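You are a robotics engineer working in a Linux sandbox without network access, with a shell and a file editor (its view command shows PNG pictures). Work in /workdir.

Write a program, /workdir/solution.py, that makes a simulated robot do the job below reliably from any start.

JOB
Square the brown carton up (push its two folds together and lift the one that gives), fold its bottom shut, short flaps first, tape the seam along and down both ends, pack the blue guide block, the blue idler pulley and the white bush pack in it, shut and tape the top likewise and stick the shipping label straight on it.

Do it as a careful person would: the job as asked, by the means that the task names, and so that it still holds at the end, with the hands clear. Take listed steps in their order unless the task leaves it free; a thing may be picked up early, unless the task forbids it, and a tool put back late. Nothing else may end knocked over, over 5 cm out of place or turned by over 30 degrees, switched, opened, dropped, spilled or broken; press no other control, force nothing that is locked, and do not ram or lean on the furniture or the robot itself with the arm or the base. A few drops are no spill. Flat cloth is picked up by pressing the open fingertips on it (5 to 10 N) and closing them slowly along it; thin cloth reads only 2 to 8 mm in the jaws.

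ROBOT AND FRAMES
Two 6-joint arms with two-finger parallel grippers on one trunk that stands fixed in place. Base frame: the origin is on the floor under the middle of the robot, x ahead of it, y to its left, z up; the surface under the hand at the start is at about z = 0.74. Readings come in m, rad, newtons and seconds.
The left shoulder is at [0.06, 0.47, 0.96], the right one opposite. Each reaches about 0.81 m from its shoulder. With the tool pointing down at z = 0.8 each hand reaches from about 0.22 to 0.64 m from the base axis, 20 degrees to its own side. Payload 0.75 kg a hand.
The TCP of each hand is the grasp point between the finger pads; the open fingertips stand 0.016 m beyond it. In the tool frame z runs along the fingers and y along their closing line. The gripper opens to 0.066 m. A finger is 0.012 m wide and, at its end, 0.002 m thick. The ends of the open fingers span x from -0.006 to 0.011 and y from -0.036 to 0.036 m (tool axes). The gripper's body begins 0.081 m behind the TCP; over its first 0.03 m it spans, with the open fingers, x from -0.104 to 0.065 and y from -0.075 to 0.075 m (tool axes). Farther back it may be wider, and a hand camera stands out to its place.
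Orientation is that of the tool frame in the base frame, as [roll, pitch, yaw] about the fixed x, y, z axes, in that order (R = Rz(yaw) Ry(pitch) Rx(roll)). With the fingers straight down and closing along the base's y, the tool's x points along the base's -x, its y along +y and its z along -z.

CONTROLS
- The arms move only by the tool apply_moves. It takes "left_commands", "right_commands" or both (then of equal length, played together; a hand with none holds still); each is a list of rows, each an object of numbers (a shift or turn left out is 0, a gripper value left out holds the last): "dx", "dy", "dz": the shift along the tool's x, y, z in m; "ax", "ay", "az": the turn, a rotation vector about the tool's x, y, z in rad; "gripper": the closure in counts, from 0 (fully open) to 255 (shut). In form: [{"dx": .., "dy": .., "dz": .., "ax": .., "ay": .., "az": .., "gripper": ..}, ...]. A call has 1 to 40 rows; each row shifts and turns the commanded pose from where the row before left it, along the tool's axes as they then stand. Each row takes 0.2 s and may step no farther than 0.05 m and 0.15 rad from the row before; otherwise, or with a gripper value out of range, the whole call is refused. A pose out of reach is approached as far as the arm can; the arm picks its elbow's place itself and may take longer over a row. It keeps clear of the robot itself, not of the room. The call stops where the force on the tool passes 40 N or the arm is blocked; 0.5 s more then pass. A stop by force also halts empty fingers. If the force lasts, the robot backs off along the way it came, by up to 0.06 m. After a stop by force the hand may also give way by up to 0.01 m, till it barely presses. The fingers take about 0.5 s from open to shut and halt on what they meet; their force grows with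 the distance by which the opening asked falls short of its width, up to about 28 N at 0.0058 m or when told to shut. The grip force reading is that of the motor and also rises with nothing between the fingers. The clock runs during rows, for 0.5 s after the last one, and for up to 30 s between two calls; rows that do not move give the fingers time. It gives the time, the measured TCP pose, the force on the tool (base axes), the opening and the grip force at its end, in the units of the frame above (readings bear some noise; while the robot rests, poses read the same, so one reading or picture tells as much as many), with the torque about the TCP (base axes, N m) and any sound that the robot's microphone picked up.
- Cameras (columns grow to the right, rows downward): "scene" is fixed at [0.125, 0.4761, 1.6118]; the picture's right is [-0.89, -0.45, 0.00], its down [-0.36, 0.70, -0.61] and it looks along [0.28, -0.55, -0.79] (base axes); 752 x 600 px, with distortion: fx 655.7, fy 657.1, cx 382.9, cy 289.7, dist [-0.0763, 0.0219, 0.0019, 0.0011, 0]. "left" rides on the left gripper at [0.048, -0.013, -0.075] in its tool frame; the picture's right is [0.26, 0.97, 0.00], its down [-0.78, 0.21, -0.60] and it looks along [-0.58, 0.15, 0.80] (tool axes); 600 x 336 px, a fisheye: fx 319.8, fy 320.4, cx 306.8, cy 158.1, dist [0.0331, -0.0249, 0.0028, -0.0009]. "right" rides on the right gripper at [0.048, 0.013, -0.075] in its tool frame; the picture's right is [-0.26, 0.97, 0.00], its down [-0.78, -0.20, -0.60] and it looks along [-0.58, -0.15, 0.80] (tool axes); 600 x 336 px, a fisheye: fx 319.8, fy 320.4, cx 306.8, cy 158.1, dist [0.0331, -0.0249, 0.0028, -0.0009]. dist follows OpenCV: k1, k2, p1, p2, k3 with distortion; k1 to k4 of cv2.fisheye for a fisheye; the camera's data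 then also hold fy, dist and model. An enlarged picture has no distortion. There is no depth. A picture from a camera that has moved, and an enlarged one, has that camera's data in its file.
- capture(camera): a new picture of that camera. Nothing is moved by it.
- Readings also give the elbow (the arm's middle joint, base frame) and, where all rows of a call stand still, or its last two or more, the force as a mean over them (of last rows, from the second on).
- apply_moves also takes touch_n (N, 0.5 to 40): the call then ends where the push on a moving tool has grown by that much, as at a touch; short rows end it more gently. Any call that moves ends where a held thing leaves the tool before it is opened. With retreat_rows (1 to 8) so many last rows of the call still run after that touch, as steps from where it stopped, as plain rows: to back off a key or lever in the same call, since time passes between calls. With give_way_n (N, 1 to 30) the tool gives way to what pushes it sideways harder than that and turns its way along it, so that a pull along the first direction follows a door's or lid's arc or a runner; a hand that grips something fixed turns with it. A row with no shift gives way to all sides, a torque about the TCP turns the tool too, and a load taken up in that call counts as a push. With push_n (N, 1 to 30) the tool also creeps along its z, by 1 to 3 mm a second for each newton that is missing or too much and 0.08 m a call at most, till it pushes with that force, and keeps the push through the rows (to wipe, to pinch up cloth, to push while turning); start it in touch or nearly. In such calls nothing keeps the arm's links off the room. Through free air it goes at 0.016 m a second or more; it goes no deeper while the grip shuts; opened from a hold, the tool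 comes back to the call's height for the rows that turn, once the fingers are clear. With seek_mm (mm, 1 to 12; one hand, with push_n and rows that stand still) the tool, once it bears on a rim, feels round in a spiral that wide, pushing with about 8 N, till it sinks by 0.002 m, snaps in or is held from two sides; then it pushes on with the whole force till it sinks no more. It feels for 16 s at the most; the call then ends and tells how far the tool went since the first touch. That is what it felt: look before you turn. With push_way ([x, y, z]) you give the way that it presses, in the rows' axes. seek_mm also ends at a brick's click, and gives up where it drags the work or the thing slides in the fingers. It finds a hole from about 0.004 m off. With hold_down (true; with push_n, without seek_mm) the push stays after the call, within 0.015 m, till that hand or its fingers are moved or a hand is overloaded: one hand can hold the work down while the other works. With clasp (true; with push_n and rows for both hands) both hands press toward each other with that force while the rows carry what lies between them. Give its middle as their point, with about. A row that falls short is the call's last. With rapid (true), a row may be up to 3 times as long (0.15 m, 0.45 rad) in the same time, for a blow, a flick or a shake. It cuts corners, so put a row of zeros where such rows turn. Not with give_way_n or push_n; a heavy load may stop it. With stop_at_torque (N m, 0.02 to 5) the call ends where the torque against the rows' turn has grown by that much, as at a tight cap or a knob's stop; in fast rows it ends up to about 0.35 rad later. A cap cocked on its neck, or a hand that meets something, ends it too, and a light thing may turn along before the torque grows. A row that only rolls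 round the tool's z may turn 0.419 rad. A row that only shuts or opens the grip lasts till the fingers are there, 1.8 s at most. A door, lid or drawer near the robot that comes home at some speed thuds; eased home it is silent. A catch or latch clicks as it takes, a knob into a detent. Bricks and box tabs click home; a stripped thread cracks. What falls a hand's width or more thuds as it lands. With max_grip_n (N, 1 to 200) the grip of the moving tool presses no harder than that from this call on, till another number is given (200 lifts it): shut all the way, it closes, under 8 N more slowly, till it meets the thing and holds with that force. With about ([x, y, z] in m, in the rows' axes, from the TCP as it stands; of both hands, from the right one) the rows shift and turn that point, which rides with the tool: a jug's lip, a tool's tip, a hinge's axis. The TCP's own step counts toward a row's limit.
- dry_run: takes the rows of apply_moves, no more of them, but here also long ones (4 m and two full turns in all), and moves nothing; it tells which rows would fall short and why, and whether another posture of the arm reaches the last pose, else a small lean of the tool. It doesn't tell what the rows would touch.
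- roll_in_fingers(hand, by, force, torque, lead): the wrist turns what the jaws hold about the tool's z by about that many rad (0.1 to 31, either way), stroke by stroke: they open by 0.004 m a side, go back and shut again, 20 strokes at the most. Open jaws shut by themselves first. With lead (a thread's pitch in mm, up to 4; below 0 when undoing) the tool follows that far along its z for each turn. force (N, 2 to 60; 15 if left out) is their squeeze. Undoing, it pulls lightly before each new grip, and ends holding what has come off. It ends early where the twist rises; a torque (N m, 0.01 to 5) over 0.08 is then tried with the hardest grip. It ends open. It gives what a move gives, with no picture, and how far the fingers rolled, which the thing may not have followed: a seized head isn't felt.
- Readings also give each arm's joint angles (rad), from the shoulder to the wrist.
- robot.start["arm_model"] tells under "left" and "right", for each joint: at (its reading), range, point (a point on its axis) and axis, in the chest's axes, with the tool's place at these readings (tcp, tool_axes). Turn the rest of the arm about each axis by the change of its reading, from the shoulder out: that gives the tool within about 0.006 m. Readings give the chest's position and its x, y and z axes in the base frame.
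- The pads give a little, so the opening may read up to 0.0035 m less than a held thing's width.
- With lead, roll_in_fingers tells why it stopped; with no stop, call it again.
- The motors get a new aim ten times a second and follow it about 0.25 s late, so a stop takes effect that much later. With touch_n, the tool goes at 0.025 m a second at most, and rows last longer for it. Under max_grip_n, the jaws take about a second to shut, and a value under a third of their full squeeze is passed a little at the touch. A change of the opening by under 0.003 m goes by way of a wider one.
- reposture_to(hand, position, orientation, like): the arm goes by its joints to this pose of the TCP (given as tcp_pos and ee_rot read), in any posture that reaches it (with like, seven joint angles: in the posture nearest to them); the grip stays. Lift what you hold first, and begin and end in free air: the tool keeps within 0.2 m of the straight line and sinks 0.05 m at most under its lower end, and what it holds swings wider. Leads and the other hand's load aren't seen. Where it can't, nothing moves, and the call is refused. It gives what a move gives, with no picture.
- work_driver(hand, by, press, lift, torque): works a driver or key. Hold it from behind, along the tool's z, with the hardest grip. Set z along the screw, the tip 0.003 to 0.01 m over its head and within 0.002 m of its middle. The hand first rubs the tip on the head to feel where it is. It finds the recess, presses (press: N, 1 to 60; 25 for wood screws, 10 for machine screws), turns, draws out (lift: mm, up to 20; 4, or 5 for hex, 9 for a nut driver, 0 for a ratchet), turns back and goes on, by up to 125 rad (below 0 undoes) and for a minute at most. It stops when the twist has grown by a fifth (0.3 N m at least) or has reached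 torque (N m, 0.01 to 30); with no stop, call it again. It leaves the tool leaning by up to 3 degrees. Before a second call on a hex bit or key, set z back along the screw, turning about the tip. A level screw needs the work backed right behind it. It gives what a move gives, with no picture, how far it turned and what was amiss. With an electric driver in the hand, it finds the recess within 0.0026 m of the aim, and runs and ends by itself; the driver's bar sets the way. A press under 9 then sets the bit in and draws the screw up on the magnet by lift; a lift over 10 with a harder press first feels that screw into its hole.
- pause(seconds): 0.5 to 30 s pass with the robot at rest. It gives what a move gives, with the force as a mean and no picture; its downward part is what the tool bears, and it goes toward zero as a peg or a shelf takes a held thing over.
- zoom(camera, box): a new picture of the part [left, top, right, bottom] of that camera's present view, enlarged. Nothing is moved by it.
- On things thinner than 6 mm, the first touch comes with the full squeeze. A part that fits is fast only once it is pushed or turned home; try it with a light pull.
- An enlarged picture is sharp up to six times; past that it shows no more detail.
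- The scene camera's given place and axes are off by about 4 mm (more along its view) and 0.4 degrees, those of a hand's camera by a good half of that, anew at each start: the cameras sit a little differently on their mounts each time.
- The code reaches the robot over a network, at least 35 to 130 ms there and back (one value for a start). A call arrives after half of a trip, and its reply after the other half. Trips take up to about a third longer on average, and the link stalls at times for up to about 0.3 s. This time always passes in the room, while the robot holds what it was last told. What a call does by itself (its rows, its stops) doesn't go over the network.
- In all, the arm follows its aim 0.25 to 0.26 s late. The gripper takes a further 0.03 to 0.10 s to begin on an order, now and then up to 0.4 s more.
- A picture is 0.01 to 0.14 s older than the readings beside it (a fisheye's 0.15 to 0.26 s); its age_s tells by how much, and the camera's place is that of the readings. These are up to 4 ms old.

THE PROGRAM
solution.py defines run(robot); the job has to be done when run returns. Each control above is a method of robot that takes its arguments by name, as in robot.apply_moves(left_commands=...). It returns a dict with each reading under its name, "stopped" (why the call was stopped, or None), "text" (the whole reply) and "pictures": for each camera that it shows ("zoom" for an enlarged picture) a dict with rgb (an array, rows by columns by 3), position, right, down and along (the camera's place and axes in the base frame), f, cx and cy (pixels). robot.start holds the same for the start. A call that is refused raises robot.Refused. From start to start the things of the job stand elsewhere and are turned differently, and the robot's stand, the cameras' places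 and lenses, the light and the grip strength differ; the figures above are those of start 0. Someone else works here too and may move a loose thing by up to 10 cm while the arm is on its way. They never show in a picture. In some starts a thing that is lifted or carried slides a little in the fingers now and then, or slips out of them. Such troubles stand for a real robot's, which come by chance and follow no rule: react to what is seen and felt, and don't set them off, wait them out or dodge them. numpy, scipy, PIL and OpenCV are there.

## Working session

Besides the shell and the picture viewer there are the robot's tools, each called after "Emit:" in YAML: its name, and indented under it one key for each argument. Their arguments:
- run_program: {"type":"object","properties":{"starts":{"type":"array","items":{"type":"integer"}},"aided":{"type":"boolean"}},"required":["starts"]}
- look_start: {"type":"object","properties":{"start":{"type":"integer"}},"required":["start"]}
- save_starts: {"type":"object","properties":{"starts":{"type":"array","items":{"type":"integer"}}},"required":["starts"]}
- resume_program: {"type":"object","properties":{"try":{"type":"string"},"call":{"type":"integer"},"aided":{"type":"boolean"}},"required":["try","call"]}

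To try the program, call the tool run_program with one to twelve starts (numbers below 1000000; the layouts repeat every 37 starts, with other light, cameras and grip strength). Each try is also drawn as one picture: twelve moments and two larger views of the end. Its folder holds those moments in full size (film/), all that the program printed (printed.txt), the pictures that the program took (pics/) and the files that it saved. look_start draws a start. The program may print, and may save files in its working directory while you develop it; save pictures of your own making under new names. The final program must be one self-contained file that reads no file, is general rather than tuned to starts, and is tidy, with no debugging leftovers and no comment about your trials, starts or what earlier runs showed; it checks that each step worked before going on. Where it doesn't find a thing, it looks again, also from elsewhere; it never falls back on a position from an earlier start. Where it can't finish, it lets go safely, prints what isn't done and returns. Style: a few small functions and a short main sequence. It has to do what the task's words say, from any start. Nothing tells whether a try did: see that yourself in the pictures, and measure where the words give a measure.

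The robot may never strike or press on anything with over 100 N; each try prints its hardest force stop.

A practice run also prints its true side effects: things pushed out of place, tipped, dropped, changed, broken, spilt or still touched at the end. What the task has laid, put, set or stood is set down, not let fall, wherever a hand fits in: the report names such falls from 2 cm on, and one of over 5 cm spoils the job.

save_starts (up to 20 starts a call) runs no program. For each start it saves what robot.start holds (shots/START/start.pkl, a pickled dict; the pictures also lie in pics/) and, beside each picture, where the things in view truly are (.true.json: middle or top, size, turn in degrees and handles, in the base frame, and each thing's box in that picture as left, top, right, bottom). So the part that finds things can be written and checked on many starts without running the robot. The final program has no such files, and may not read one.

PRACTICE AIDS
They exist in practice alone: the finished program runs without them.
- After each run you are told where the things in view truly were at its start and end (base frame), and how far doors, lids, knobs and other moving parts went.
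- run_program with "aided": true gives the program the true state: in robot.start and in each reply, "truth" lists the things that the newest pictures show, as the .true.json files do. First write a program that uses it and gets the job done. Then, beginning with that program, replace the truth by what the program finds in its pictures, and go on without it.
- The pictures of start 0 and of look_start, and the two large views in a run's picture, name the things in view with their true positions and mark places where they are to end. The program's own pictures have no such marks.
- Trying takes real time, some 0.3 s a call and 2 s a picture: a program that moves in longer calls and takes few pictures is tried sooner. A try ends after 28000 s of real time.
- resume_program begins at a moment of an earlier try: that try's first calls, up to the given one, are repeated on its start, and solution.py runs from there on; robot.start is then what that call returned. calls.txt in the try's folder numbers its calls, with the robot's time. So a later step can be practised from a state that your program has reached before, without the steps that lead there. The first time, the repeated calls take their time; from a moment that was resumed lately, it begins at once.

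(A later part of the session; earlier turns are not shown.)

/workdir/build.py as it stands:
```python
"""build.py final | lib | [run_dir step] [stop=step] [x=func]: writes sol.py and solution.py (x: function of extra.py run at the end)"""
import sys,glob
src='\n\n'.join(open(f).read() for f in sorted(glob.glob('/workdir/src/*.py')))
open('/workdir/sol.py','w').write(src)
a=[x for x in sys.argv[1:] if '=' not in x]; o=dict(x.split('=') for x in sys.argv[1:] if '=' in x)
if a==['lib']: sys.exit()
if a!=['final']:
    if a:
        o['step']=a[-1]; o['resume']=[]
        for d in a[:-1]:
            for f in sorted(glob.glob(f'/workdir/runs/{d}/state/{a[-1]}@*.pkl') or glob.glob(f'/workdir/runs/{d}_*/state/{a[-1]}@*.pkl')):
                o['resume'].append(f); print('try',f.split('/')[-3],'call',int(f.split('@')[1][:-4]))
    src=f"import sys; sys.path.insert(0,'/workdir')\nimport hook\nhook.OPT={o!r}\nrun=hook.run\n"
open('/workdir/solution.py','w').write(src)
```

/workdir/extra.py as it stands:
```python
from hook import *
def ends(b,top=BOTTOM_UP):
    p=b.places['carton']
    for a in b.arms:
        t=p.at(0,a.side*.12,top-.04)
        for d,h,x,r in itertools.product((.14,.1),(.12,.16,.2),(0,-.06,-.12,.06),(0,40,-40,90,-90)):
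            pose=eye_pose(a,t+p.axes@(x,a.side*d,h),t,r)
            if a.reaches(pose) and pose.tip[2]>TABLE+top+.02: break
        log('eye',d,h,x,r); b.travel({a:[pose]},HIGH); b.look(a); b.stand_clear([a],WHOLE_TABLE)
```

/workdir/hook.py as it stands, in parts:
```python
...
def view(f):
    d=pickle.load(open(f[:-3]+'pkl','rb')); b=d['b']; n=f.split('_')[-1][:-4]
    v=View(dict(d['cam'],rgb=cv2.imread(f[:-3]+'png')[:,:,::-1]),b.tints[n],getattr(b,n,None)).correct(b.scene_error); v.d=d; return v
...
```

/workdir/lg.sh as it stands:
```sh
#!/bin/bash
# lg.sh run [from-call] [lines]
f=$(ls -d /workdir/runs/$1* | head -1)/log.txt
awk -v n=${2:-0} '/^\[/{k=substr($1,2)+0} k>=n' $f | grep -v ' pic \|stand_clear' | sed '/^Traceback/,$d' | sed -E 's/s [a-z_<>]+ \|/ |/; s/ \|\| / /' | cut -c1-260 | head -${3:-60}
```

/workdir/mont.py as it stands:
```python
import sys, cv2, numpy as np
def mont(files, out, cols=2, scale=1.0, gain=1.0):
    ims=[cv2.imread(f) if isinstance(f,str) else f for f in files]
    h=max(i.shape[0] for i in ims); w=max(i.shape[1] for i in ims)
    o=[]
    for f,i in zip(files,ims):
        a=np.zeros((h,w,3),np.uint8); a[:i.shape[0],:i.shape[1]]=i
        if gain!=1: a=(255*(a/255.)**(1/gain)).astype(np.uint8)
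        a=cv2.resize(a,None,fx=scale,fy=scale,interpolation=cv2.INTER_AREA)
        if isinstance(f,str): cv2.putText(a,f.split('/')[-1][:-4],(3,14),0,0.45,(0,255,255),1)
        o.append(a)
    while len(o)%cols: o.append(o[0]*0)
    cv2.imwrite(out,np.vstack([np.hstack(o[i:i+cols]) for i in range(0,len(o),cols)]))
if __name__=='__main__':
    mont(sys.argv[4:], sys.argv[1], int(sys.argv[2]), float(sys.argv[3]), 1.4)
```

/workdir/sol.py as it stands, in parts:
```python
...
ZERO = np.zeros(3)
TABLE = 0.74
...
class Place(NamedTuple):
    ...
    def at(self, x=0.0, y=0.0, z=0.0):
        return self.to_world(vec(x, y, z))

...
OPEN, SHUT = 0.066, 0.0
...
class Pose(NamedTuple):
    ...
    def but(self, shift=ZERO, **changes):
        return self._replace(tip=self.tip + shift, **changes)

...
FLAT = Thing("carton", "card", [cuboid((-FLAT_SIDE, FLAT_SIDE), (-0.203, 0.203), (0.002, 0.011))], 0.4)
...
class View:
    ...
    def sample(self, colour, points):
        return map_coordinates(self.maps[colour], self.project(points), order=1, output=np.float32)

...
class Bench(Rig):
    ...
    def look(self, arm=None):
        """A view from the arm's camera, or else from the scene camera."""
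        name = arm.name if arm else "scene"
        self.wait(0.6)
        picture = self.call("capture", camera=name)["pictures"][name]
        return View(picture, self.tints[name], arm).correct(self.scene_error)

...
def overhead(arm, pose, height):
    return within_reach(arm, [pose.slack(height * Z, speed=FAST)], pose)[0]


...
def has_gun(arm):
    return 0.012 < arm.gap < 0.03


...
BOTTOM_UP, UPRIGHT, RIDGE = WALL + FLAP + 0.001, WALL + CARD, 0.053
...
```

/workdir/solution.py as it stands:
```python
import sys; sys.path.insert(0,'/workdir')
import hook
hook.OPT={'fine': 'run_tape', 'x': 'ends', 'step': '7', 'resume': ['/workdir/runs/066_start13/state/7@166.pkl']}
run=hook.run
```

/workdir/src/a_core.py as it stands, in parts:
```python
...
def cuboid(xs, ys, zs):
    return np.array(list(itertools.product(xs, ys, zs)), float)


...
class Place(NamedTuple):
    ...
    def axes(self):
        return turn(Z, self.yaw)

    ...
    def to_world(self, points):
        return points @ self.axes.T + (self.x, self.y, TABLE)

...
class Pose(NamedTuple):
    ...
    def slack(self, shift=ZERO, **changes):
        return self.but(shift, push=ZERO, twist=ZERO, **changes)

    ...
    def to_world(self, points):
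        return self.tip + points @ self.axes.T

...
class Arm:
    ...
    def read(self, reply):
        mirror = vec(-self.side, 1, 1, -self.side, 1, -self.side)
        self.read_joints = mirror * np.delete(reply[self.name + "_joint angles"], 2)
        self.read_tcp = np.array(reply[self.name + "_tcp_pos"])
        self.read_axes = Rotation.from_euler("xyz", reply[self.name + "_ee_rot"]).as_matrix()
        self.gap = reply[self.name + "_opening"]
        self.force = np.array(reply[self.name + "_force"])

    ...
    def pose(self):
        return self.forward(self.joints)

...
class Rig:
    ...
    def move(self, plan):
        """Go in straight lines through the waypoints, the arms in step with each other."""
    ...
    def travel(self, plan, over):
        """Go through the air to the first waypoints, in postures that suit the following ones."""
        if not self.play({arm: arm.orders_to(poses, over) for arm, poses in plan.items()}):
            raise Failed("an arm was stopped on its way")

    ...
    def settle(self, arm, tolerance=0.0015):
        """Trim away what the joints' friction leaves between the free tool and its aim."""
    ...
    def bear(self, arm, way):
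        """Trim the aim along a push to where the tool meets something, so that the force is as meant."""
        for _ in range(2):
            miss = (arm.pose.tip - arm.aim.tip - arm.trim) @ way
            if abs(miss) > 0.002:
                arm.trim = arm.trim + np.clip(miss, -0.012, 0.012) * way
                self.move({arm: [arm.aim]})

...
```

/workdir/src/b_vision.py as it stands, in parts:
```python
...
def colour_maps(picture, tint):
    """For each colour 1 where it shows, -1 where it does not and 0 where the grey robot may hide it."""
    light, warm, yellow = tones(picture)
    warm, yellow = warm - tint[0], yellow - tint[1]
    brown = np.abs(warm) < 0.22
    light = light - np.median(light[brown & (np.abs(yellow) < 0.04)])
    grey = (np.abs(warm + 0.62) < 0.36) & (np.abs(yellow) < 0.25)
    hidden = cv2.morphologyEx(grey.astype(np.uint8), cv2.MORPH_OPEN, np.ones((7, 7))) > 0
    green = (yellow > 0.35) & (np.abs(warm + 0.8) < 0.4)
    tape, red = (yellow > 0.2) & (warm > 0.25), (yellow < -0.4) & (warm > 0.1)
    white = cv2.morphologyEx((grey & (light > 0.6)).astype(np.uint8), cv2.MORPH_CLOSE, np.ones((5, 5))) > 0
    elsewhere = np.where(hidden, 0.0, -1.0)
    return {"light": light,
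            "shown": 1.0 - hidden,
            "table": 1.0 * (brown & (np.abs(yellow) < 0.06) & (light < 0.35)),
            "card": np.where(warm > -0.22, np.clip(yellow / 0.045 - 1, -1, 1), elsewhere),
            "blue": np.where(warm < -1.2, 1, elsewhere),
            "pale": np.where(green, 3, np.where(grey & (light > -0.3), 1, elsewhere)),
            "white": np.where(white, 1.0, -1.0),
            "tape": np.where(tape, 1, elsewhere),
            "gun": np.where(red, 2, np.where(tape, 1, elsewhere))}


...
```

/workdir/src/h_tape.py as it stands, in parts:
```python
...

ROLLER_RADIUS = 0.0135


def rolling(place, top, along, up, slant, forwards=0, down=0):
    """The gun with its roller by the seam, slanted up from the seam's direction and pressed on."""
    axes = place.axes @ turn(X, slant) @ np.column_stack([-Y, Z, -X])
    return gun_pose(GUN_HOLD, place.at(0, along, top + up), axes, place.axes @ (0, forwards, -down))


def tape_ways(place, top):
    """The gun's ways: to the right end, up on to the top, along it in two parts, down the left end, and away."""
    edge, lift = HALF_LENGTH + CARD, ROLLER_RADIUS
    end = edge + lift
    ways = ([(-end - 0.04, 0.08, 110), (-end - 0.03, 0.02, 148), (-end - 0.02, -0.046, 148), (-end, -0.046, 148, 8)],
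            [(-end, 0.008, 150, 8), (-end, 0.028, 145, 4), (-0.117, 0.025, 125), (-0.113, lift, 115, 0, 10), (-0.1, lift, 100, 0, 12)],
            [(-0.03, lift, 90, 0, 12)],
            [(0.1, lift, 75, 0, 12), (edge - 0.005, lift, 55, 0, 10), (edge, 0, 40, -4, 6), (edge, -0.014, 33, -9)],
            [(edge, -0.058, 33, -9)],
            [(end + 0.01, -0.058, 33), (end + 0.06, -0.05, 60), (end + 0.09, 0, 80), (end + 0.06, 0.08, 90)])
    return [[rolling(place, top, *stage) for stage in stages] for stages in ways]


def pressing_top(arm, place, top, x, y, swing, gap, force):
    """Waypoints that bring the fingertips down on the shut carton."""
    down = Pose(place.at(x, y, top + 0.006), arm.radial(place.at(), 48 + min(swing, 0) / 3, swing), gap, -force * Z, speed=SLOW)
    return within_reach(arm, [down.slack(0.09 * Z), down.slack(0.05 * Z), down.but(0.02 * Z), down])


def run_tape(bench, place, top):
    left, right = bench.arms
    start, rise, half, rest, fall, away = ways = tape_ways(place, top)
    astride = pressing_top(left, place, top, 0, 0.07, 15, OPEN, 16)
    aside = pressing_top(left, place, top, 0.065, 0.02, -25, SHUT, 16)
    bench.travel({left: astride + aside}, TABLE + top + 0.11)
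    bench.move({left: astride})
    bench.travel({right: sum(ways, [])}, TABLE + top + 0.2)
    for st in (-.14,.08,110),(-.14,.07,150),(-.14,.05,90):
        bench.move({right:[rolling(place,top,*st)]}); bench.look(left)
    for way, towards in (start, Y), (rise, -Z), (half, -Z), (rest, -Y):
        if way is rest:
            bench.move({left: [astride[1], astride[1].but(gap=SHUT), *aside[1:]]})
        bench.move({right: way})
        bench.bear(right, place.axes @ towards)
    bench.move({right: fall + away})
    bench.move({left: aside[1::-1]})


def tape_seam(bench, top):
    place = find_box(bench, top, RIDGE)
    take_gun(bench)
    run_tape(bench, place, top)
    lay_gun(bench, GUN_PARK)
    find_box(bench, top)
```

Emit:
resume_program:
  try: "066_start13"
  call: 166
  aided: true

```text
start 13: the program ran to its end; ended at 552 s after 73 calls; force stops 0; side effects: none; picture: runs/070_start13/film.png
truly, at the start (base frame, m): brown carton middle [0.354, -0.172, 0.742], turned 7.0 degrees; blue guide block middle [0.335, 0.077, 0.754], turned 50.0 degrees; brown carton inside top [0.359, -0.217, 0.828], turned 7.0 degrees; blue idler pulley middle [0.42, 0.301, 0.753], turned 165.0 degrees; white bush pack middle [0.368, 0.185, 0.755], turned 169.0 degrees; shipping label middle [0.546, 0.1, 0.815], turned -70.0 degrees; brown carton left wall middle [0.319, -0.176, 0.749], turned to 2.0 degrees (shut 90.0, open 0.0); brown carton left bottom flap middle [0.33, -0.266, 0.749], turned to 0.0 degrees (shut 90.0, open 0.0); brown carton front bottom flap middle [0.365, -0.265, 0.742], turned to 0.0 degrees (shut 90.0, open 0.0); brown carton left top flap middle [0.309, -0.087, 0.749], turned to 0.0 degrees (shut 90.0, open 0.0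); brown carton front top flap middle [0.343, -0.079, 0.742], turned to 0.0 degrees (shut 90.0, open 0.0); brown carton back wall middle [0.523, -0.152, 0.752], turned to 178.0 degrees (shut 90.0, open 0.0); brown carton back bottom flap middle [0.534, -0.245, 0.752], turned to 0.0 degrees (shut 90.0, open 0.0); brown carton back top flap middle [0.512, -0.059, 0.752], turned to 0.0 degrees (shut 90.0, open 0.0); red tape gun middle [0.413, -0.453, 0.769], turned 17.0 degrees; label feeder middle [0.571, 0.109, 0.777], turned -70.0 degrees
truly, at the end (base frame, m): brown carton middle [0.333, -0.211, 0.876], turned -48.0 degrees; blue guide block middle [0.424, 0.439, 0.754], turned 90.0 degrees; brown carton inside top [0.398, -0.153, 0.921], turned -48.0 degrees; blue idler pulley middle [0.42, 0.301, 0.753], turned 165.0 degrees; white bush pack middle [0.306, 0.437, 0.755], turned 180.0 degrees; shipping label middle [0.546, 0.1, 0.815], turned -70.0 degrees; brown carton left bottom flap middle [0.345, -0.095, 0.923], turned to 90.0 degrees (shut 90.0, open 0.0); brown carton front bottom flap middle [0.365, -0.182, 0.927], turned to 90.3 degrees (shut 90.0, open 0.0); brown carton left wall middle [0.316, -0.063, 0.876], turned to 89.5 degrees (shut 90.0, open 0.0); brown carton front top flap middle [0.334, -0.21, 0.783], turned to 1.0 degrees (shut 90.0, open 0.0); brown carton left top flap middle [0.317, -0.063, 0.787], turned to 1.1 degrees (shut 90.0, open 0.0)
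truly, parts that move: brown carton left wall turns from 90 (shut) to 0 (open) degrees: 2 at the start, 2 to 89.8 on the way, 89.5 at the end; brown carton left bottom flap turns from 90 (shut) to 0 (open) degrees: 0 at the start, 0 to 90.1 on the way, 90 at the end; brown carton front bottom flap turns from 90 (shut) to 0 (open) degrees: 0 at the start, 0 to 90.3 on the way, 90.3 at the end; brown carton left top flap turns from 90 (shut) to 0 (open) degrees: 0 at the start, 0 to 1.2 on the way, 1.1 at the end; brown carton front top flap turns from 90 (shut) to 0 (open) degrees: 0 at the start, 0 to 3.2 on the way, 1 at the end; brown carton back wall turns from 90 (shut) to 0 (open) degrees: 178 at the start, 90.2 to 178 on the way, 90.5 at the end; brown carton back bottom flap turns from 90 (shut) to 0 (open) degrees: 0 at the start, 0 to 90.3 on the way, 90.3 at the end; brown carton back top flap turns from 90 (shut) to 0 (open) degrees: 0 at the start, -1.2 to 1 on the way, 0.9 at the end
DONE 552s call 239 C 398,-153,876 y42 up-90 p0 w90 fb90 ft1 lb90 lt1
```

```bash
cd /workdir && ./lg.sh 070 183 60 | sed -E 's/\| l [^|]*\| r/| r/; s/ C .*//; s/ f [-0-9,]* / /'; python3 mont.py tmp/a.png 3 .8 $(ls runs/070*/my/*t.png | tail -5)
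```

```text
[183] 435 | r 596,-338,1158 e 3,-3,-5 o22 ROLLER 2,-186,86 sl110 hand110 F -5,3,-7 t89
[184] 436 | r 572,-309,1163 e 3,-2,-0 o22 ROLLER 6,-147,90 sl110 hand110 F 6,-6,-0 t89
[187] 441 | r 624,-371,1062 e 3,-5,3 o22 ROLLER 3,-155,76 sl150 hand150 F -6,7,-5 t89
[190] 447 | r 531,-264,1157 e 2,-0,3 o22 ROLLER 6,-139,65 sl90 hand90 F 5,-3,-1 t89
[193] 450 | r 594,-340,1166 e 1,-5,3 o22 ROLLER 1,-187,93 sl109 hand110 F -5,4,-8 t89
[194] 453 | r 641,-387,1019 e 3,-2,3 o22 ROLLER 2,-181,27 sl148 hand148 F -4,6,-5 t89
[195] 455 | r 634,-379,943 e 3,-1,-6 o22 ROLLER 4,-169,-46 sl148 hand149 F 3,-4,-5 t89
  ! call 196 run_tape<tape_seam  {'heard': 'rip'}
[196] 456 | r 619,-353,943 e 1,10,-6 o22 ROLLER 5,-141,-48 sl148 hand150 F 5,-13,-5 t88
[197] 457 | r 617,-354,944 e -1,8,-6 o22 ROLLER 7,-141,-47 sl148 hand150 F 6,-14,-6 t88
  ! call 198 run_tape<tape_seam  {'heard': 'rip'}
[198] 458 | r 617,-352,992 e -2,12,-6 o23 ROLLER 5,-141,-1 sl147 hand152 F 1,-4,-6 t89
[199] 460 | r 611,-341,1027 e -4,19,-5 o22 ROLLER 7,-131,26 sl144 hand147 F 2,-1,-6 t89
[200] 462 | r 577,-314,1079 e -1,4,-1 o22 ROLLER 5,-127,27 sl122 hand125 F 5,-5,-3 t89
  ! call 201 run_tape<tape_seam  {'heard': 'rip'}
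[201] 463 | r 558,-297,1080 e -1,0,-8 o22 ROLLER 2,-121,13 sl113 hand114 F 3,-4,2 t89
  ! call 202 run_tape<tape_seam  {'heard': 'rip'}
[202] 464 | r 520,-256,1100 e -3,0,-9 o22 ROLLER -2,-100,15 sl99 hand99 F 4,-3,3 t88
[203] 465 | r 520,-257,1100 e -2,-0,-10 o22 ROLLER -1,-99,16 sl100 hand99 F 3,-2,7 t88
  ! call 204 run_tape<tape_seam  {'heard': 'rip'}
[204] 468 | r 453,-182,1108 e -2,0,-9 o22 ROLLER -1,-25,15 sl90 hand89 F 4,-1,6 t88
[205] 469 | r 454,-182,1109 e -2,-0,-9 o22 ROLLER 0,-28,15 sl89 hand90 F 4,-2,6 t88
[206] 470 | r 454,-182,1108 e -2,-0,-9 o22 ROLLER 1,-27,15 sl90 hand90 F 3,-1,6 t88
[207] 474 | r 453,-182,1109 e -2,-0,-9 o22 ROLLER 1,-27,15 sl90 hand90 F 3,-1,6 t88
[208] 475 | r 453,-182,1109 e -2,0,-9 o22 ROLLER -1,-25,15 sl90 hand89 F 2,-1,6 t89
[209] 476 | r 453,-182,1108 e -3,0,-10 o22 ROLLER 0,-26,15 sl90 hand89 F 2,-1,4 t89
  ! call 210 run_tape<tape_seam  {'heard': 'rip, rip'}
[210] 479 | r 339,-49,1112 e 2,1,-7 o22 ROLLER 2,96,17 sl70 hand73 F -2,-4,7 t88
  ! call 211 run_tape<tape_seam  {'heard': 'rip'}
[211] 481 | r 282,13,1088 e -3,5,-15 o23 ROLLER 1,117,17 sl46 hand54 F -3,-3,0 t89
[212] 483 | r 257,44,1057 e 2,3,-7 o23 ROLLER 4,120,16 sl30 hand38 F -3,-2,3 t88
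  ! call 213 run_tape<tape_seam  {'heard': 'rip'}
[213] 484 | r 268,46,1030 e 24,-7,-4 o23 ROLLER 10,96,18 sl19 hand27 F -4,-3,-1 t86
  ! call 214 bear<run_tape  {'heard': 'rip'}
[214] 485 | r 278,37,1027 e 33,-15,-8 o23 ROLLER 10,82,18 sl17 hand26 F 5,5,1 t86
[215] 486 | r 286,27,1027 e 42,-26,-7 o23 ROLLER 9,69,18 sl17 hand26 F 5,5,-0 t85
  ! call 216 run_tape<tape_seam  {'heard': 'rip'}
[216] 487 | r 288,29,1001 e 44,-24,10 o27 ROLLER 24,58,17 sl9 hand21 F 1,2,10 t79
  ! call 217 run_tape<tape_seam  {'heard': 'rip'}
[217] 488 | r 248,57,1004 e 20,-13,13 o28 ROLLER 19,104,18 sl10 hand23 F -3,-4,10 t79
  ! call 218 run_tape<tape_seam  {'heard': 'rip, snap'}
[218] 491 | r 252,42,1049 e 11,-13,4 o23 ROLLER 6,208,-48 sl66 hand61 F -0,-0,-3 t92
[219] 493 | r 275,21,1095 e 12,-12,-12 o23 ROLLER 5,231,-5 sl84 hand79 F 4,4,-3 t90
[220] 495 | r 316,-25,1175 e 12,-12,-9 o23 ROLLER 4,200,81 sl95 hand90 F 2,1,-6 t89
[221] 496 | r 316,-26,1178 e 12,-13,-6 o23 ROLLER 4,200,84 sl95 hand90 F 1,-0,-5 t89
[222] 498 | r 316,-26,1178 e 12,-13,-6 o23 ROLLER 4,200,84 sl95 hand90 F 1,1,-6 t89
[224] 508 | r 447,-636,840 e -3,1,-5 o22 <gun 37,-19,7 -26,-2,-63 t6>
[225] 511 | r 456,-637,746 e 6,0,1 o22 <gun 38,-20,4 -30,-2,-61 t0>
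[226] 514 | r 455,-637,868 e 5,-0,3 o50
    see carton187 397,-153 y42.5 m0.82 ERR -1,-0 y0.2
eye 0.14 0.12 0 -90
[231] 529 | l 252,-41,954 e 2,2,5 o66
eye 0.14 0.16 0 -40
[236] 545 | r 541,-324,955 e 5,0,3 o66
DONE 552s call 239
```

View /workdir/tmp/a.png

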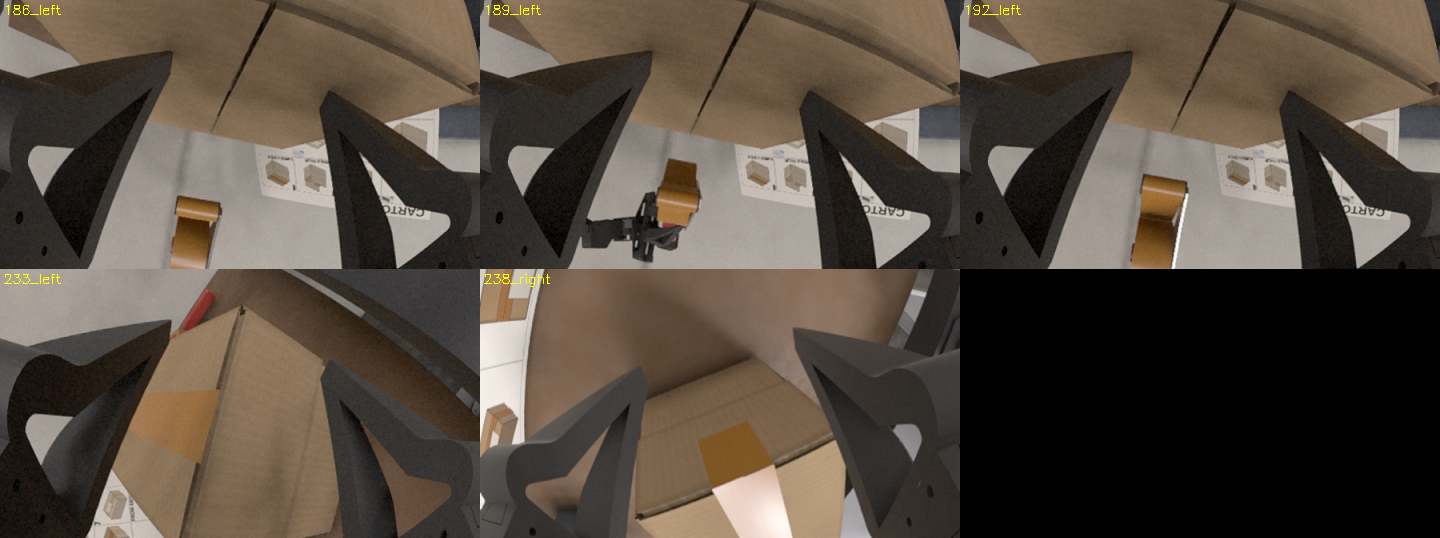

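```bash
cd /workdir && python3 - <<'E'
s=open('src/h_tape.py').read()
s=s.replace("[(0.1, lift, 75, 0, 12), (edge - 0.005, lift, 55, 0, 10), (edge, 0, 40, -4, 6), (edge, -0.014, 33, -9)]",
"[(edge, lift, 75, 0, 11), (end + 0.006, lift, 60, 0, 3), (end + 0.004, -0.01, 38, -2), (end, -0.012, 33, -9)]")
a=s.index('def run_tape'); d=s.index('def tape_seam')
s=s[:a]+'''def roller_offset(view, place, roller):
    """How far across the seam and upwards the tape on the roller is from where it should be, or None."""
    shifts = cuboid(np.arange(-0.05, 0.05, 0.001), [0], np.arange(-0.04, 0.04, 0.002)) @ place.axes.T

    def taped(across, up):
        return view.sample("tape", roller + shifts[:, None] + cuboid(across, [0], up) @ place.axes.T).clip(0).mean(axis=1)

    band, up = np.arange(-0.022, 0.023, 0.002), np.arange(-0.01, 0.02, 0.002)
    flanks = np.arange(0.025, 0.032, 0.002)
    merit = taped(band, up) - taped([*flanks, *-flanks], up) - taped(band, np.arange(-0.022, -0.013, 0.002))
    return shifts[merit.argmax()] if merit.max() > 0.4 else None


def roll_tape(bench, ways, aside):
    """Roll the gun along its ways for as long as it stays in the hand; the left hand makes way for it."""
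    left, right = bench.arms
    for way, towards in zip(ways, (Y, -Z, -Z, -Y, -Y, ZERO)):
        if way is ways[3]:
            bench.move({left: aside})
        if not (bench.move({right: way}) and has_gun(right)):
            return
        bench.bear(right, bench.places[FLAT.name].axes @ towards)


def run_tape(bench, place, top):
    left, right = bench.arms
    ways, shown = tape_ways(place, top), rolling(place, top, -0.14, 0.06, 95)
    astride = pressing_top(left, place, top, 0, 0.07, 15, OPEN, 16)
    aside = pressing_top(left, place, top, 0.065, 0.02, -25, SHUT, 16)
    bench.travel({left: astride + aside}, TABLE + top + 0.11)
    bench.move({left: astride})
    bench.travel({right: sum(ways, [shown])}, TABLE + top + 0.24)
    bench.settle(right)
    offset = roller_offset(bench.look(left), place, place.at(0, -0.14, top + 0.06))
    print(offset @ place.axes, right.trim @ place.axes)
    if offset is not None:
        right.trim = right.trim - offset
        roll_tape(bench, ways, [astride[1], astride[1].but(gap=SHUT), *aside[1:]])
    bench.move({left: [overhead(left, left.aim, 0.09)]})


'''+s[d:]
open('src/h_tape.py','w').write(s)
E
python3 build.py 066 7 fine=run_tape,roll_tape x=ends; python3 - <<'E'
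import sys; sys.path.insert(0,'/workdir')
from hook import *
for n,h in (186,.08),(192,.05):
    v=view(f'runs/070_start13/my/{n}_left.png'); p=v.d['b'].places['carton']
    print(p,roller_offset(v,p,p.at(0,-.14,BOTTOM_UP+h))@p.axes)
E
```

```text
try 066_start13 call 166
Place(x=np.float64(0.3974249150248154), y=np.float64(-0.15327182087912683), yaw=np.float64(42.0)) [-0.003  0.     0.008]
Place(x=np.float64(0.3974249150248154), y=np.float64(-0.15327182087912683), yaw=np.float64(42.0)) [-0.001 -0.     0.014]
```

Emit:
resume_program:
  try: "066_start13"
  call: 166
  aided: true

```text
start 13: the program ran to its end; ended at 555 s after 77 calls; force stops 0; side effects: none; picture: runs/071_start13/film.png
truly, at the start (base frame, m): brown carton middle [0.354, -0.172, 0.742], turned 7.0 degrees; blue guide block middle [0.335, 0.077, 0.754], turned 50.0 degrees; brown carton inside top [0.359, -0.217, 0.828], turned 7.0 degrees; blue idler pulley middle [0.42, 0.301, 0.753], turned 165.0 degrees; white bush pack middle [0.368, 0.185, 0.755], turned 169.0 degrees; shipping label middle [0.546, 0.1, 0.815], turned -70.0 degrees; brown carton left wall middle [0.319, -0.176, 0.749], turned to 2.0 degrees (shut 90.0, open 0.0); brown carton left bottom flap middle [0.33, -0.266, 0.749], turned to 0.0 degrees (shut 90.0, open 0.0); brown carton front bottom flap middle [0.365, -0.265, 0.742], turned to 0.0 degrees (shut 90.0, open 0.0); brown carton left top flap middle [0.309, -0.087, 0.749], turned to 0.0 degrees (shut 90.0, open 0.0); brown carton front top flap middle [0.343, -0.079, 0.742], turned to 0.0 degrees (shut 90.0, open 0.0); brown carton back wall middle [0.523, -0.152, 0.752], turned to 178.0 degrees (shut 90.0, open 0.0); brown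 carton back bottom flap middle [0.534, -0.245, 0.752], turned to 0.0 degrees (shut 90.0, open 0.0); brown carton back top flap middle [0.512, -0.059, 0.752], turned to 0.0 degrees (shut 90.0, open 0.0); red tape gun middle [0.413, -0.453, 0.769], turned 17.0 degrees; label feeder middle [0.571, 0.109, 0.777], turned -70.0 degrees
truly, at the end (base frame, m): brown carton middle [0.302, 0.069, 0.876], turned -93.0 degrees; blue guide block middle [0.424, 0.439, 0.754], turned 90.0 degrees; brown carton inside top [0.389, 0.065, 0.921], turned -93.0 degrees; blue idler pulley middle [0.42, 0.301, 0.753], turned 165.0 degrees; white bush pack middle [0.306, 0.437, 0.755], turned 180.0 degrees; shipping label middle [0.546, 0.1, 0.815], turned -70.0 degrees; brown carton left wall middle [0.395, 0.183, 0.876], turned to 87.7 degrees (shut 90.0, open 0.0); brown carton left bottom flap middle [0.391, 0.14, 0.923], turned to 90.0 degrees (shut 90.0, open 0.0); brown carton front bottom flap middle [0.345, 0.067, 0.927], turned to 89.7 degrees (shut 90.0, open 0.0); brown carton left top flap middle [0.395, 0.183, 0.787], turned to 0.9 degrees (shut 90.0, open 0.0); brown carton back bottom flap middle [0.432, 0.056, 0.927], turned to 90.3 degrees (shut 90.0, open 0.0); brown carton back wall middle [0.475, 0.054, 0.876], turned to 92.3 degrees (shut 90.0, open 0.0); brown carton front top flap middle [0.303, 0.069, 0.783], turned to 0.8 degrees (shut 90.0, open 0.0); brown carton right bottom flap middle [0.386, -0.017, 0.923], turned to 90.0 degrees (shut 90.0, open 0.0)
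truly, parts that move: brown carton left wall turns from 90 (shut) to 0 (open) degrees: 2 at the start, 2 to 91.3 on the way, 87.7 at the end; brown carton left bottom flap turns from 90 (shut) to 0 (open) degrees: 0 at the start, 0 to 90 on the way, 90 at the end; brown carton front bottom flap turns from 90 (shut) to 0 (open) degrees: 0 at the start, 0 to 90.3 on the way, 89.7 at the end; brown carton left top flap turns from 90 (shut) to 0 (open) degrees: 0 at the start, 0 to 1.2 on the way, 0.9 at the end; brown carton front top flap turns from 90 (shut) to 0 (open) degrees: 0 at the start, 0 to 4 on the way, 0.8 at the end; brown carton back wall turns from 90 (shut) to 0 (open) degrees: 178 at the start, 88.7 to 178 on the way, 92.3 at the end; brown carton back bottom flap turns from 90 (shut) to 0 (open) degrees: 0 at the start, 0 to 90.3 on the way, 90.3 at the end; brown carton back top flap turns from 90 (shut) to 0 (open) degrees: 0 at the start, -2 to 0.7 on the way, 0.5 at the end
  ! call 176 take_gun<tape_seam stopped in row 13 (right hand): the held thing left the tool; the commanded pose is now the measured one {}
[-0.008 -0.     0.006] [-0.     0.004  0.009]
DONE 555s call 243 C 389,61,876 y-3 up-90 p0 w88 bb90 fb89 lb90 rb90
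```

```bash
cd /workdir && cat > tl.sh <<'E'
#!/bin/bash
./lg.sh $1 $2 ${3:-60} | sed -E 's/\| l [^|]*\| r/| r/; s/ C .*//; s/ f [-0-9,]* / /; s/ [0-9]+ \| r [-0-9,]+//; s/ROLLER //; s/  ! call [0-9]+ [a-z_<]+ +\{.heard.:/    /'
E
chmod +x tl.sh; ./tl.sh 071 183 50; python3 mont.py tmp/a.png 3 .8 $(ls runs/071*/my/*t.png | tail -3)
```

```text
[183] e 1,-2,-2 o22 <gun 40,-20,9 -23,-2,-60 t5>
[184] e 3,-2,0 o22 <gun 40,-19,9 -23,-2,-60 t4>
[185] e 3,-2,0 o22 <gun 40,-19,9 -23,-2,-60 t4>
[186] e 3,-2,0 o22 <gun 40,-19,9 -22,-1,-61 t4>
[187] e 3,-2,0 o22 <gun 40,-19,8 -22,-1,-61 t4>
[188] e 3,-2,0 o22 <gun 40,-19,8 -22,-2,-61 t4>
[190] e 2,-2,-8 o22 3,-140,59 sl95 hand96 F -5,3,-8 t87
[191] e 2,-2,-3 o22 0,-140,64 sl95 hand96 F -3,2,-8 t87
[192] e -0,0,1 o22 3,-138,67 sl95 hand96 F -4,3,-8 t87
[195] e 5,2,-1 o22 9,-179,85 sl110 hand110 F -5,5,-8 t88
[196] e 6,5,-1 o22 12,-171,19 sl148 hand148 F -5,7,-5 t89
[197] e 6,6,-6 o22 11,-160,-51 sl148 hand149 F 3,-4,-4 t88
     'rip'}
[198] e 7,7,-8 o22 11,-141,-55 sl147 hand150 F 4,-15,-4 t88
[199] e 7,9,-4 o22 12,-141,-54 sl146 hand150 F -4,-1,-5 t88
[200] e 5,7,-9 o22 10,-141,-56 sl147 hand150 F 5,-14,-5 t88
     'rip'}
[201] e 4,11,-10 o23 10,-141,-14 sl145 hand151 F 1,-7,-7 t88
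[202] e 3,21,-9 o23 14,-132,15 sl142 hand148 F 2,-1,-7 t88
[203] e 8,3,-5 o23 11,-130,17 sl121 hand126 F 7,-6,-3 t88
     'rip'}
[204] e 12,-9,-7 o22 6,-135,7 sl112 hand113 F 3,-7,5 t89
[205] e 16,-15,-5 o22 4,-132,9 sl96 hand96 F 4,-6,5 t88
[206] e 15,-16,-6 o22 4,-133,9 sl95 hand96 F 3,-7,10 t88
[207] e 30,-31,-10 o25 16,-130,11 sl71 hand80 F 6,-11,5 t84
[208] e 30,-31,-10 o25 16,-129,11 sl70 hand80 F 3,-10,9 t84
[209] e 3,4,-20 o22 -39,-149,-1 sl89 hand90 F -0,1,-3 t88
[210] e 4,3,-20 o22 -40,-151,-2 sl89 hand90 F 0,-1,-3 t88
[211] e 3,3,-21 o22 -41,-151,-3 sl89 hand90 F -1,0,-4 t88
[212] e 3,3,-21 o22 -40,-151,-3 sl89 hand90 F 0,-0,-4 t87
[213] e 3,3,-21 o22 -40,-151,-3 sl89 hand90 F -0,1,-4 t87
     'snap'}
[214] e 12,-0,-29 o22 -36,-133,-15 sl69 hand72 F -0,-7,-6 t74
[215] e 3,10,-16 o22 -79,-109,-4 sl57 hand64 F 0,-5,-6 t74
[216] e 10,7,-13 o22 -90,-130,-26 sl36 hand43 F -0,-7,-5 t79
[217] e 31,-2,-14 o22 -89,-149,-18 sl27 hand34 F -2,-8,-5 t77
[218] e 39,-12,-21 o22 -85,-160,-20 sl25 hand33 F -2,9,-4 t76
[219] e 49,-21,-20 o22 -77,-170,-16 sl24 hand33 F -0,8,-5 t76
[220] e 56,-26,-7 o23 -73,-198,-19 sl13 hand29 F 0,4,5 t71
[221] e 60,-33,-8 o23 -72,-204,-21 sl14 hand31 F -1,6,1 t70
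[222] e 68,-44,-11 o22 -72,-211,-27 sl15 hand31 F 0,5,-0 t69
[223] e 34,-27,-12 o22 -110,-164,-61 sl27 hand39 F -1,-6,-4 t73
[224] e 40,-28,-17 o22 -107,-126,-57 sl50 hand63 F 1,5,-5 t64
[225] e 41,-28,-16 o22 -100,-102,-14 sl67 hand78 F -0,4,-4 t65
[226] e 41,-28,-15 o22 -74,-121,60 sl75 hand85 F 0,0,-6 t66
[227] e 40,-28,-13 o22 -74,-125,66 sl75 hand85 F 1,1,-6 t66
[229] e -4,0,-7 o22 <gun 41,-20,14 -21,-3,-56 t6>
[230] e 5,-2,2 o22 <gun 42,-20,10 -25,-3,-54 t0>
[231] e 0,-3,-1 o50
    see carton187 387,59 y-3.5 m0.77 ERR -2,-2 y-0.6
```

View /workdir/tmp/a.png

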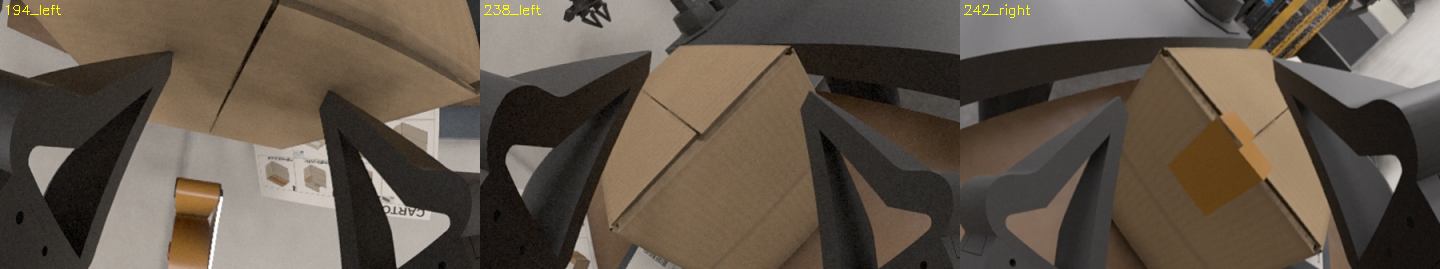

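```bash
cd /workdir && python3 - <<'E'
s=open('src/h_tape.py').read()
s=s.replace("(-end, 0.028, 145, 4), (-0.117, 0.025, 125), (-0.113, lift, 115, 0, 10), (-0.1, lift, 100, 0, 12)]",
"(-end, 0.03, 145, 4), (-0.097, 0.028, 115), (-0.095, lift, 105, 0, 12)]")
a=s.index('def roller_offset'); d=s.index('def roll_tape')
s=s[:a]+'''def roller_offset(view, place, top):
    """How far the shown roller is beside the seam and above where it should be; None if it is not seen."""
    def mean(colour, shifts, *ranges):
        return view.sample(colour, place.to_world(shifts[:, None] + cuboid(*ranges))).mean(axis=1)

    def taped(across, low, high):
        return mean("tape", shifts, across, [SHOWN[0]], top + SHOWN[1] + np.arange(low, high, 0.002))

    shifts = cuboid(np.arange(-0.05, 0.05, 0.001), [0], np.arange(-0.03, 0.03, 0.002))
    band, flank, level = np.arange(-0.022, 0.023, 0.002), np.arange(0.025, 0.032, 0.002), shifts[::30] * (0.4, 0, 0)
    merit = taped(band, -0.01, 0.02) - taped([*flank, *-flank], -0.01, 0.02) - taped(band, -0.022, -0.013)
    seam = level[mean("light", level, [0], np.arange(-0.115, -0.07, 0.003), [top]).argmin()]
    return place.axes @ (shifts[merit.argmax()] - seam) if merit.max() > 0.4 else None


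'''+s[d:]
s=s.replace("ROLLER_RADIUS = 0.0135","ROLLER_RADIUS = 0.0135\nSHOWN = -0.135, 0.045, 95")
s=s.replace("rolling(place, top, -0.14, 0.06, 95)","rolling(place, top, *SHOWN)").replace("place, place.at(0, -0.14, top + 0.06))","place, top)")
s=s.replace("        if not (bench.move({right: way}) and has_gun(right)):","        if not (bench.move({right: way}) and has_gun(right)) or (right.aim.tip + right.trim - right.pose.tip) @ along > 0.02:")
s=s.replace("""    left, right = bench.arms
    for way, towards in zip(ways, (Y, -Z, -Z, -Y, -Y, ZERO)):""","""    left, right, along = *bench.arms, bench.places[FLAT.name].axes @ Y
    for way, towards in zip(ways, (along, -Z, -Z, -along, ZERO, ZERO)):""").replace("bench.places[FLAT.name].axes @ towards","towards")
s=s.replace("    bench.move({left: [overhead(left","    bench.move({right: [right.aim.slack((TABLE + top + 0.26 - right.aim.tip[2]) * Z, axes=shown.axes)]})\n    bench.move({left: [overhead(left")
open('src/h_tape.py','w').write(s)
s=open('src/b_vision.py').read()
s=s.replace('"tape": np.where(tape, 1, elsewhere),','"tape": 1.0 * tape,')
open('src/b_vision.py','w').write(s)
E
python3 build.py 066 7 fine=run_tape,roll_tape x=ends; python3 - <<'E'
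import sys; sys.path.insert(0,'/workdir')
from hook import *
for f,h in ('070_start13/my/186',.08),('070_start13/my/192',.05),('071_start13/my/194',.06):
    v=view(f'runs/{f}_left.png'); p=v.d['b'].places['carton']; sol.SHOWN=-.14,h
    print(roller_offset(v,p,BOTTOM_UP)@p.axes)
E
```

```text
try 066_start13 call 166
[ 0.003 -0.     0.008]
[0.006 0.    0.012]
[0.    0.    0.006]
```

Emit:
resume_program:
  try: "066_start13"
  call: 166
  aided: true

```text
start 13: the program ran to its end; ended at 558 s after 75 calls; force stops 0; side effects: none; picture: runs/072_start13/film.png
truly, at the start (base frame, m): brown carton middle [0.354, -0.172, 0.742], turned 7.0 degrees; blue guide block middle [0.335, 0.077, 0.754], turned 50.0 degrees; brown carton inside top [0.359, -0.217, 0.828], turned 7.0 degrees; blue idler pulley middle [0.42, 0.301, 0.753], turned 165.0 degrees; white bush pack middle [0.368, 0.185, 0.755], turned 169.0 degrees; shipping label middle [0.546, 0.1, 0.815], turned -70.0 degrees; brown carton left wall middle [0.319, -0.176, 0.749], turned to 2.0 degrees (shut 90.0, open 0.0); brown carton left bottom flap middle [0.33, -0.266, 0.749], turned to 0.0 degrees (shut 90.0, open 0.0); brown carton front bottom flap middle [0.365, -0.265, 0.742], turned to 0.0 degrees (shut 90.0, open 0.0); brown carton left top flap middle [0.309, -0.087, 0.749], turned to 0.0 degrees (shut 90.0, open 0.0); brown carton front top flap middle [0.343, -0.079, 0.742], turned to 0.0 degrees (shut 90.0, open 0.0); brown carton back wall middle [0.523, -0.152, 0.752], turned to 178.0 degrees (shut 90.0, open 0.0); brown carton back bottom flap middle [0.534, -0.245, 0.752], turned to 0.0 degrees (shut 90.0, open 0.0); brown carton back top flap middle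 [0.512, -0.059, 0.752], turned to 0.0 degrees (shut 90.0, open 0.0); red tape gun middle [0.413, -0.453, 0.769], turned 17.0 degrees; label feeder middle [0.571, 0.109, 0.777], turned -70.0 degrees
truly, at the end (base frame, m): brown carton middle [0.332, -0.213, 0.876], turned -48.0 degrees; blue guide block middle [0.424, 0.439, 0.754], turned 90.0 degrees; brown carton inside top [0.397, -0.155, 0.921], turned -48.0 degrees; blue idler pulley middle [0.42, 0.301, 0.753], turned 165.0 degrees; white bush pack middle [0.306, 0.437, 0.755], turned 180.0 degrees; shipping label middle [0.546, 0.1, 0.815], turned -70.0 degrees; brown carton left bottom flap middle [0.344, -0.096, 0.923], turned to 90.0 degrees (shut 90.0, open 0.0); brown carton left wall middle [0.316, -0.064, 0.876], turned to 89.7 degrees (shut 90.0, open 0.0); brown carton front bottom flap middle [0.365, -0.184, 0.927], turned to 90.2 degrees (shut 90.0, open 0.0); brown carton front top flap middle [0.334, -0.212, 0.783], turned to 2.0 degrees (shut 90.0, open 0.0); brown carton left top flap middle [0.316, -0.065, 0.787], turned to 1.1 degrees (shut 90.0, open 0.0)
truly, parts that move: brown carton left wall turns from 90 (shut) to 0 (open) degrees: 2 at the start, 2 to 89.8 on the way, 89.7 at the end; brown carton left bottom flap turns from 90 (shut) to 0 (open) degrees: 0 at the start, 0 to 90.2 on the way, 90 at the end; brown carton front bottom flap turns from 90 (shut) to 0 (open) degrees: 0 at the start, 0 to 90.3 on the way, 90.2 at the end; brown carton left top flap turns from 90 (shut) to 0 (open) degrees: 0 at the start, 0 to 1.2 on the way, 1.1 at the end; brown carton front top flap turns from 90 (shut) to 0 (open) degrees: 0 at the start, 0 to 4.3 on the way, 2 at the end;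 brown carton back wall turns from 90 (shut) to 0 (open) degrees: 178 at the start, 90.2 to 178 on the way, 90.3 at the end; brown carton back bottom flap turns from 90 (shut) to 0 (open) degrees: 0 at the start, 0 to 90.3 on the way, 90.3 at the end; brown carton back top flap turns from 90 (shut) to 0 (open) degrees: 0 at the start, -2.1 to 0.7 on the way, -0 at the end
  ! call 176 take_gun<tape_seam stopped in row 13 (right hand): the held thing left the tool; the commanded pose is now the measured one {}
[ 0.006 -0.     0.006] [-0.001  0.003  0.009]
  ! call 227 lay_gun<tape_seam stopped in row 3 (right hand): the held thing left the tool; the commanded pose is now the measured one {}
DONE 558s call 241 C 397,-155,876 y42 up-90 p0 w90 fb90 ft2 lb90 lt1
```

```bash
cd /workdir && ./tl.sh 072 183 50; python3 mont.py tmp/a.png 3 .8 $(ls runs/072*/my/*t.png | tail -3)
```

```text
[183] e -1,-1,-2 o22 <gun 41,-19,9 -21,-2,-60 t5>
[184] e -0,-2,-0 o22 <gun 40,-19,10 -23,-2,-59 t5>
[185] e -0,-2,-0 o22 <gun 41,-19,9 -21,-2,-60 t5>
[186] e 0,-2,0 o22 <gun 41,-19,10 -22,-2,-60 t5>
[187] e 0,-2,0 o22 <gun 42,-19,9 -22,-2,-60 t5>
[188] e 1,-2,1 o22 <gun 41,-19,9 -22,-2,-60 t5>
[190] e 2,-1,-7 o22 9,-134,44 sl95 hand96 F -4,3,-7 t88
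[191] e 1,-1,-4 o22 7,-136,47 sl95 hand96 F -2,1,-6 t88
[192] e 1,-0,-1 o22 7,-135,50 sl95 hand96 F -4,2,-8 t88
[195] e -5,-8,0 o22 -1,-181,84 sl109 hand110 F -4,4,-8 t89
[196] e -4,-8,-1 o22 2,-174,19 sl148 hand148 F -5,6,-4 t89
[197] e -5,-4,-4 o22 1,-161,-47 sl148 hand149 F 1,-1,-3 t89
     'rip'}
[198] e -4,-2,-9 o22 2,-141,-55 sl147 hand150 F 4,-14,-5 t88
     'rip'}
[199] e -6,2,-12 o23 4,-141,-16 sl145 hand151 F 2,-7,-7 t89
[200] e -8,9,-8 o23 7,-133,16 sl142 hand147 F 1,-2,-6 t89
[201] e -5,-4,-2 o22 6,-102,27 sl113 hand115 F 5,-4,-2 t89
     'rip'}
[202] e -4,-7,-5 o22 1,-97,14 sl105 hand104 F 3,-3,6 t89
     'rip'}
[203] e -4,-8,-12 o23 -1,-86,14 sl110 hand104 F 3,-3,6 t89
[204] e -6,-6,-14 o23 2,-78,13 sl111 hand106 F 1,-3,9 t90
     'rip'}
[205] e -4,-8,-8 o23 3,-12,15 sl96 hand90 F 2,-1,12 t90
[206] e -5,-8,-7 o23 -0,-10,16 sl96 hand90 F -1,-0,3 t90
[207] e -6,-7,-8 o23 -1,-10,15 sl96 hand90 F -2,0,3 t90
[208] e -6,-7,-8 o23 -1,-10,15 sl96 hand90 F -1,0,2 t90
[209] e -7,-6,-7 o23 -1,-10,15 sl96 hand90 F -2,-0,2 t89
[210] e -7,-6,-7 o23 -1,-11,15 sl95 hand90 F -2,-0,2 t90
[211] e -7,-6,-7 o23 -3,-10,15 sl95 hand90 F -1,0,2 t90
     'rip, rip'}
[212] e 2,-6,-8 o23 1,94,17 sl64 hand72 F -2,-3,9 t88
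     'rip'}
[213] e -7,-1,-17 o22 1,162,-4 sl61 hand61 F -3,-3,-5 t89
[214] e 1,-4,-15 o22 2,149,-26 sl38 hand37 F -5,-5,-5 t88
[215] e 13,-9,-15 o23 4,136,-31 sl34 hand30 F -4,-2,-5 t87
     'rip'}
[216] e 13,-14,-21 o24 -1,136,-42 sl36 hand30 F 5,10,-5 t88
[217] e 14,-20,-19 o24 -11,139,-47 sl39 hand31 F 4,13,-4 t92
[218] e 4,-16,-18 o24 -12,138,-95 sl40 hand32 F 1,12,-3 t93
[219] e 10,-18,-12 o24 -10,154,-89 sl40 hand32 F -3,-4,-4 t93
[220] e 10,-17,-17 o24 -3,204,-73 sl66 hand59 F 5,5,-4 t91
     'snap'}
[221] e 11,-18,-15 o24 -4,234,-13 sl86 hand80 F 5,3,-3 t89
[222] e 12,-18,-13 o23 -3,197,71 sl94 hand90 F 1,0,-5 t88
[223] e 12,-18,-20 o23 -4,208,71 sl98 hand94 F 5,2,-1 t87
[224] 506 | l 434,-95,1011 e 2,-0,-12 o0 -5,208,70 sl98 hand95 F 4,3,-2 t87
[226] e -4,-1,-6 o22 <gun 3,-20,51 -58,-3,-20 t7>
  ! call 227 lay_gun<tape_seam stopped in row 3 (right hand): the held thing left the tool; the commanded pose is now the measured one {}
```

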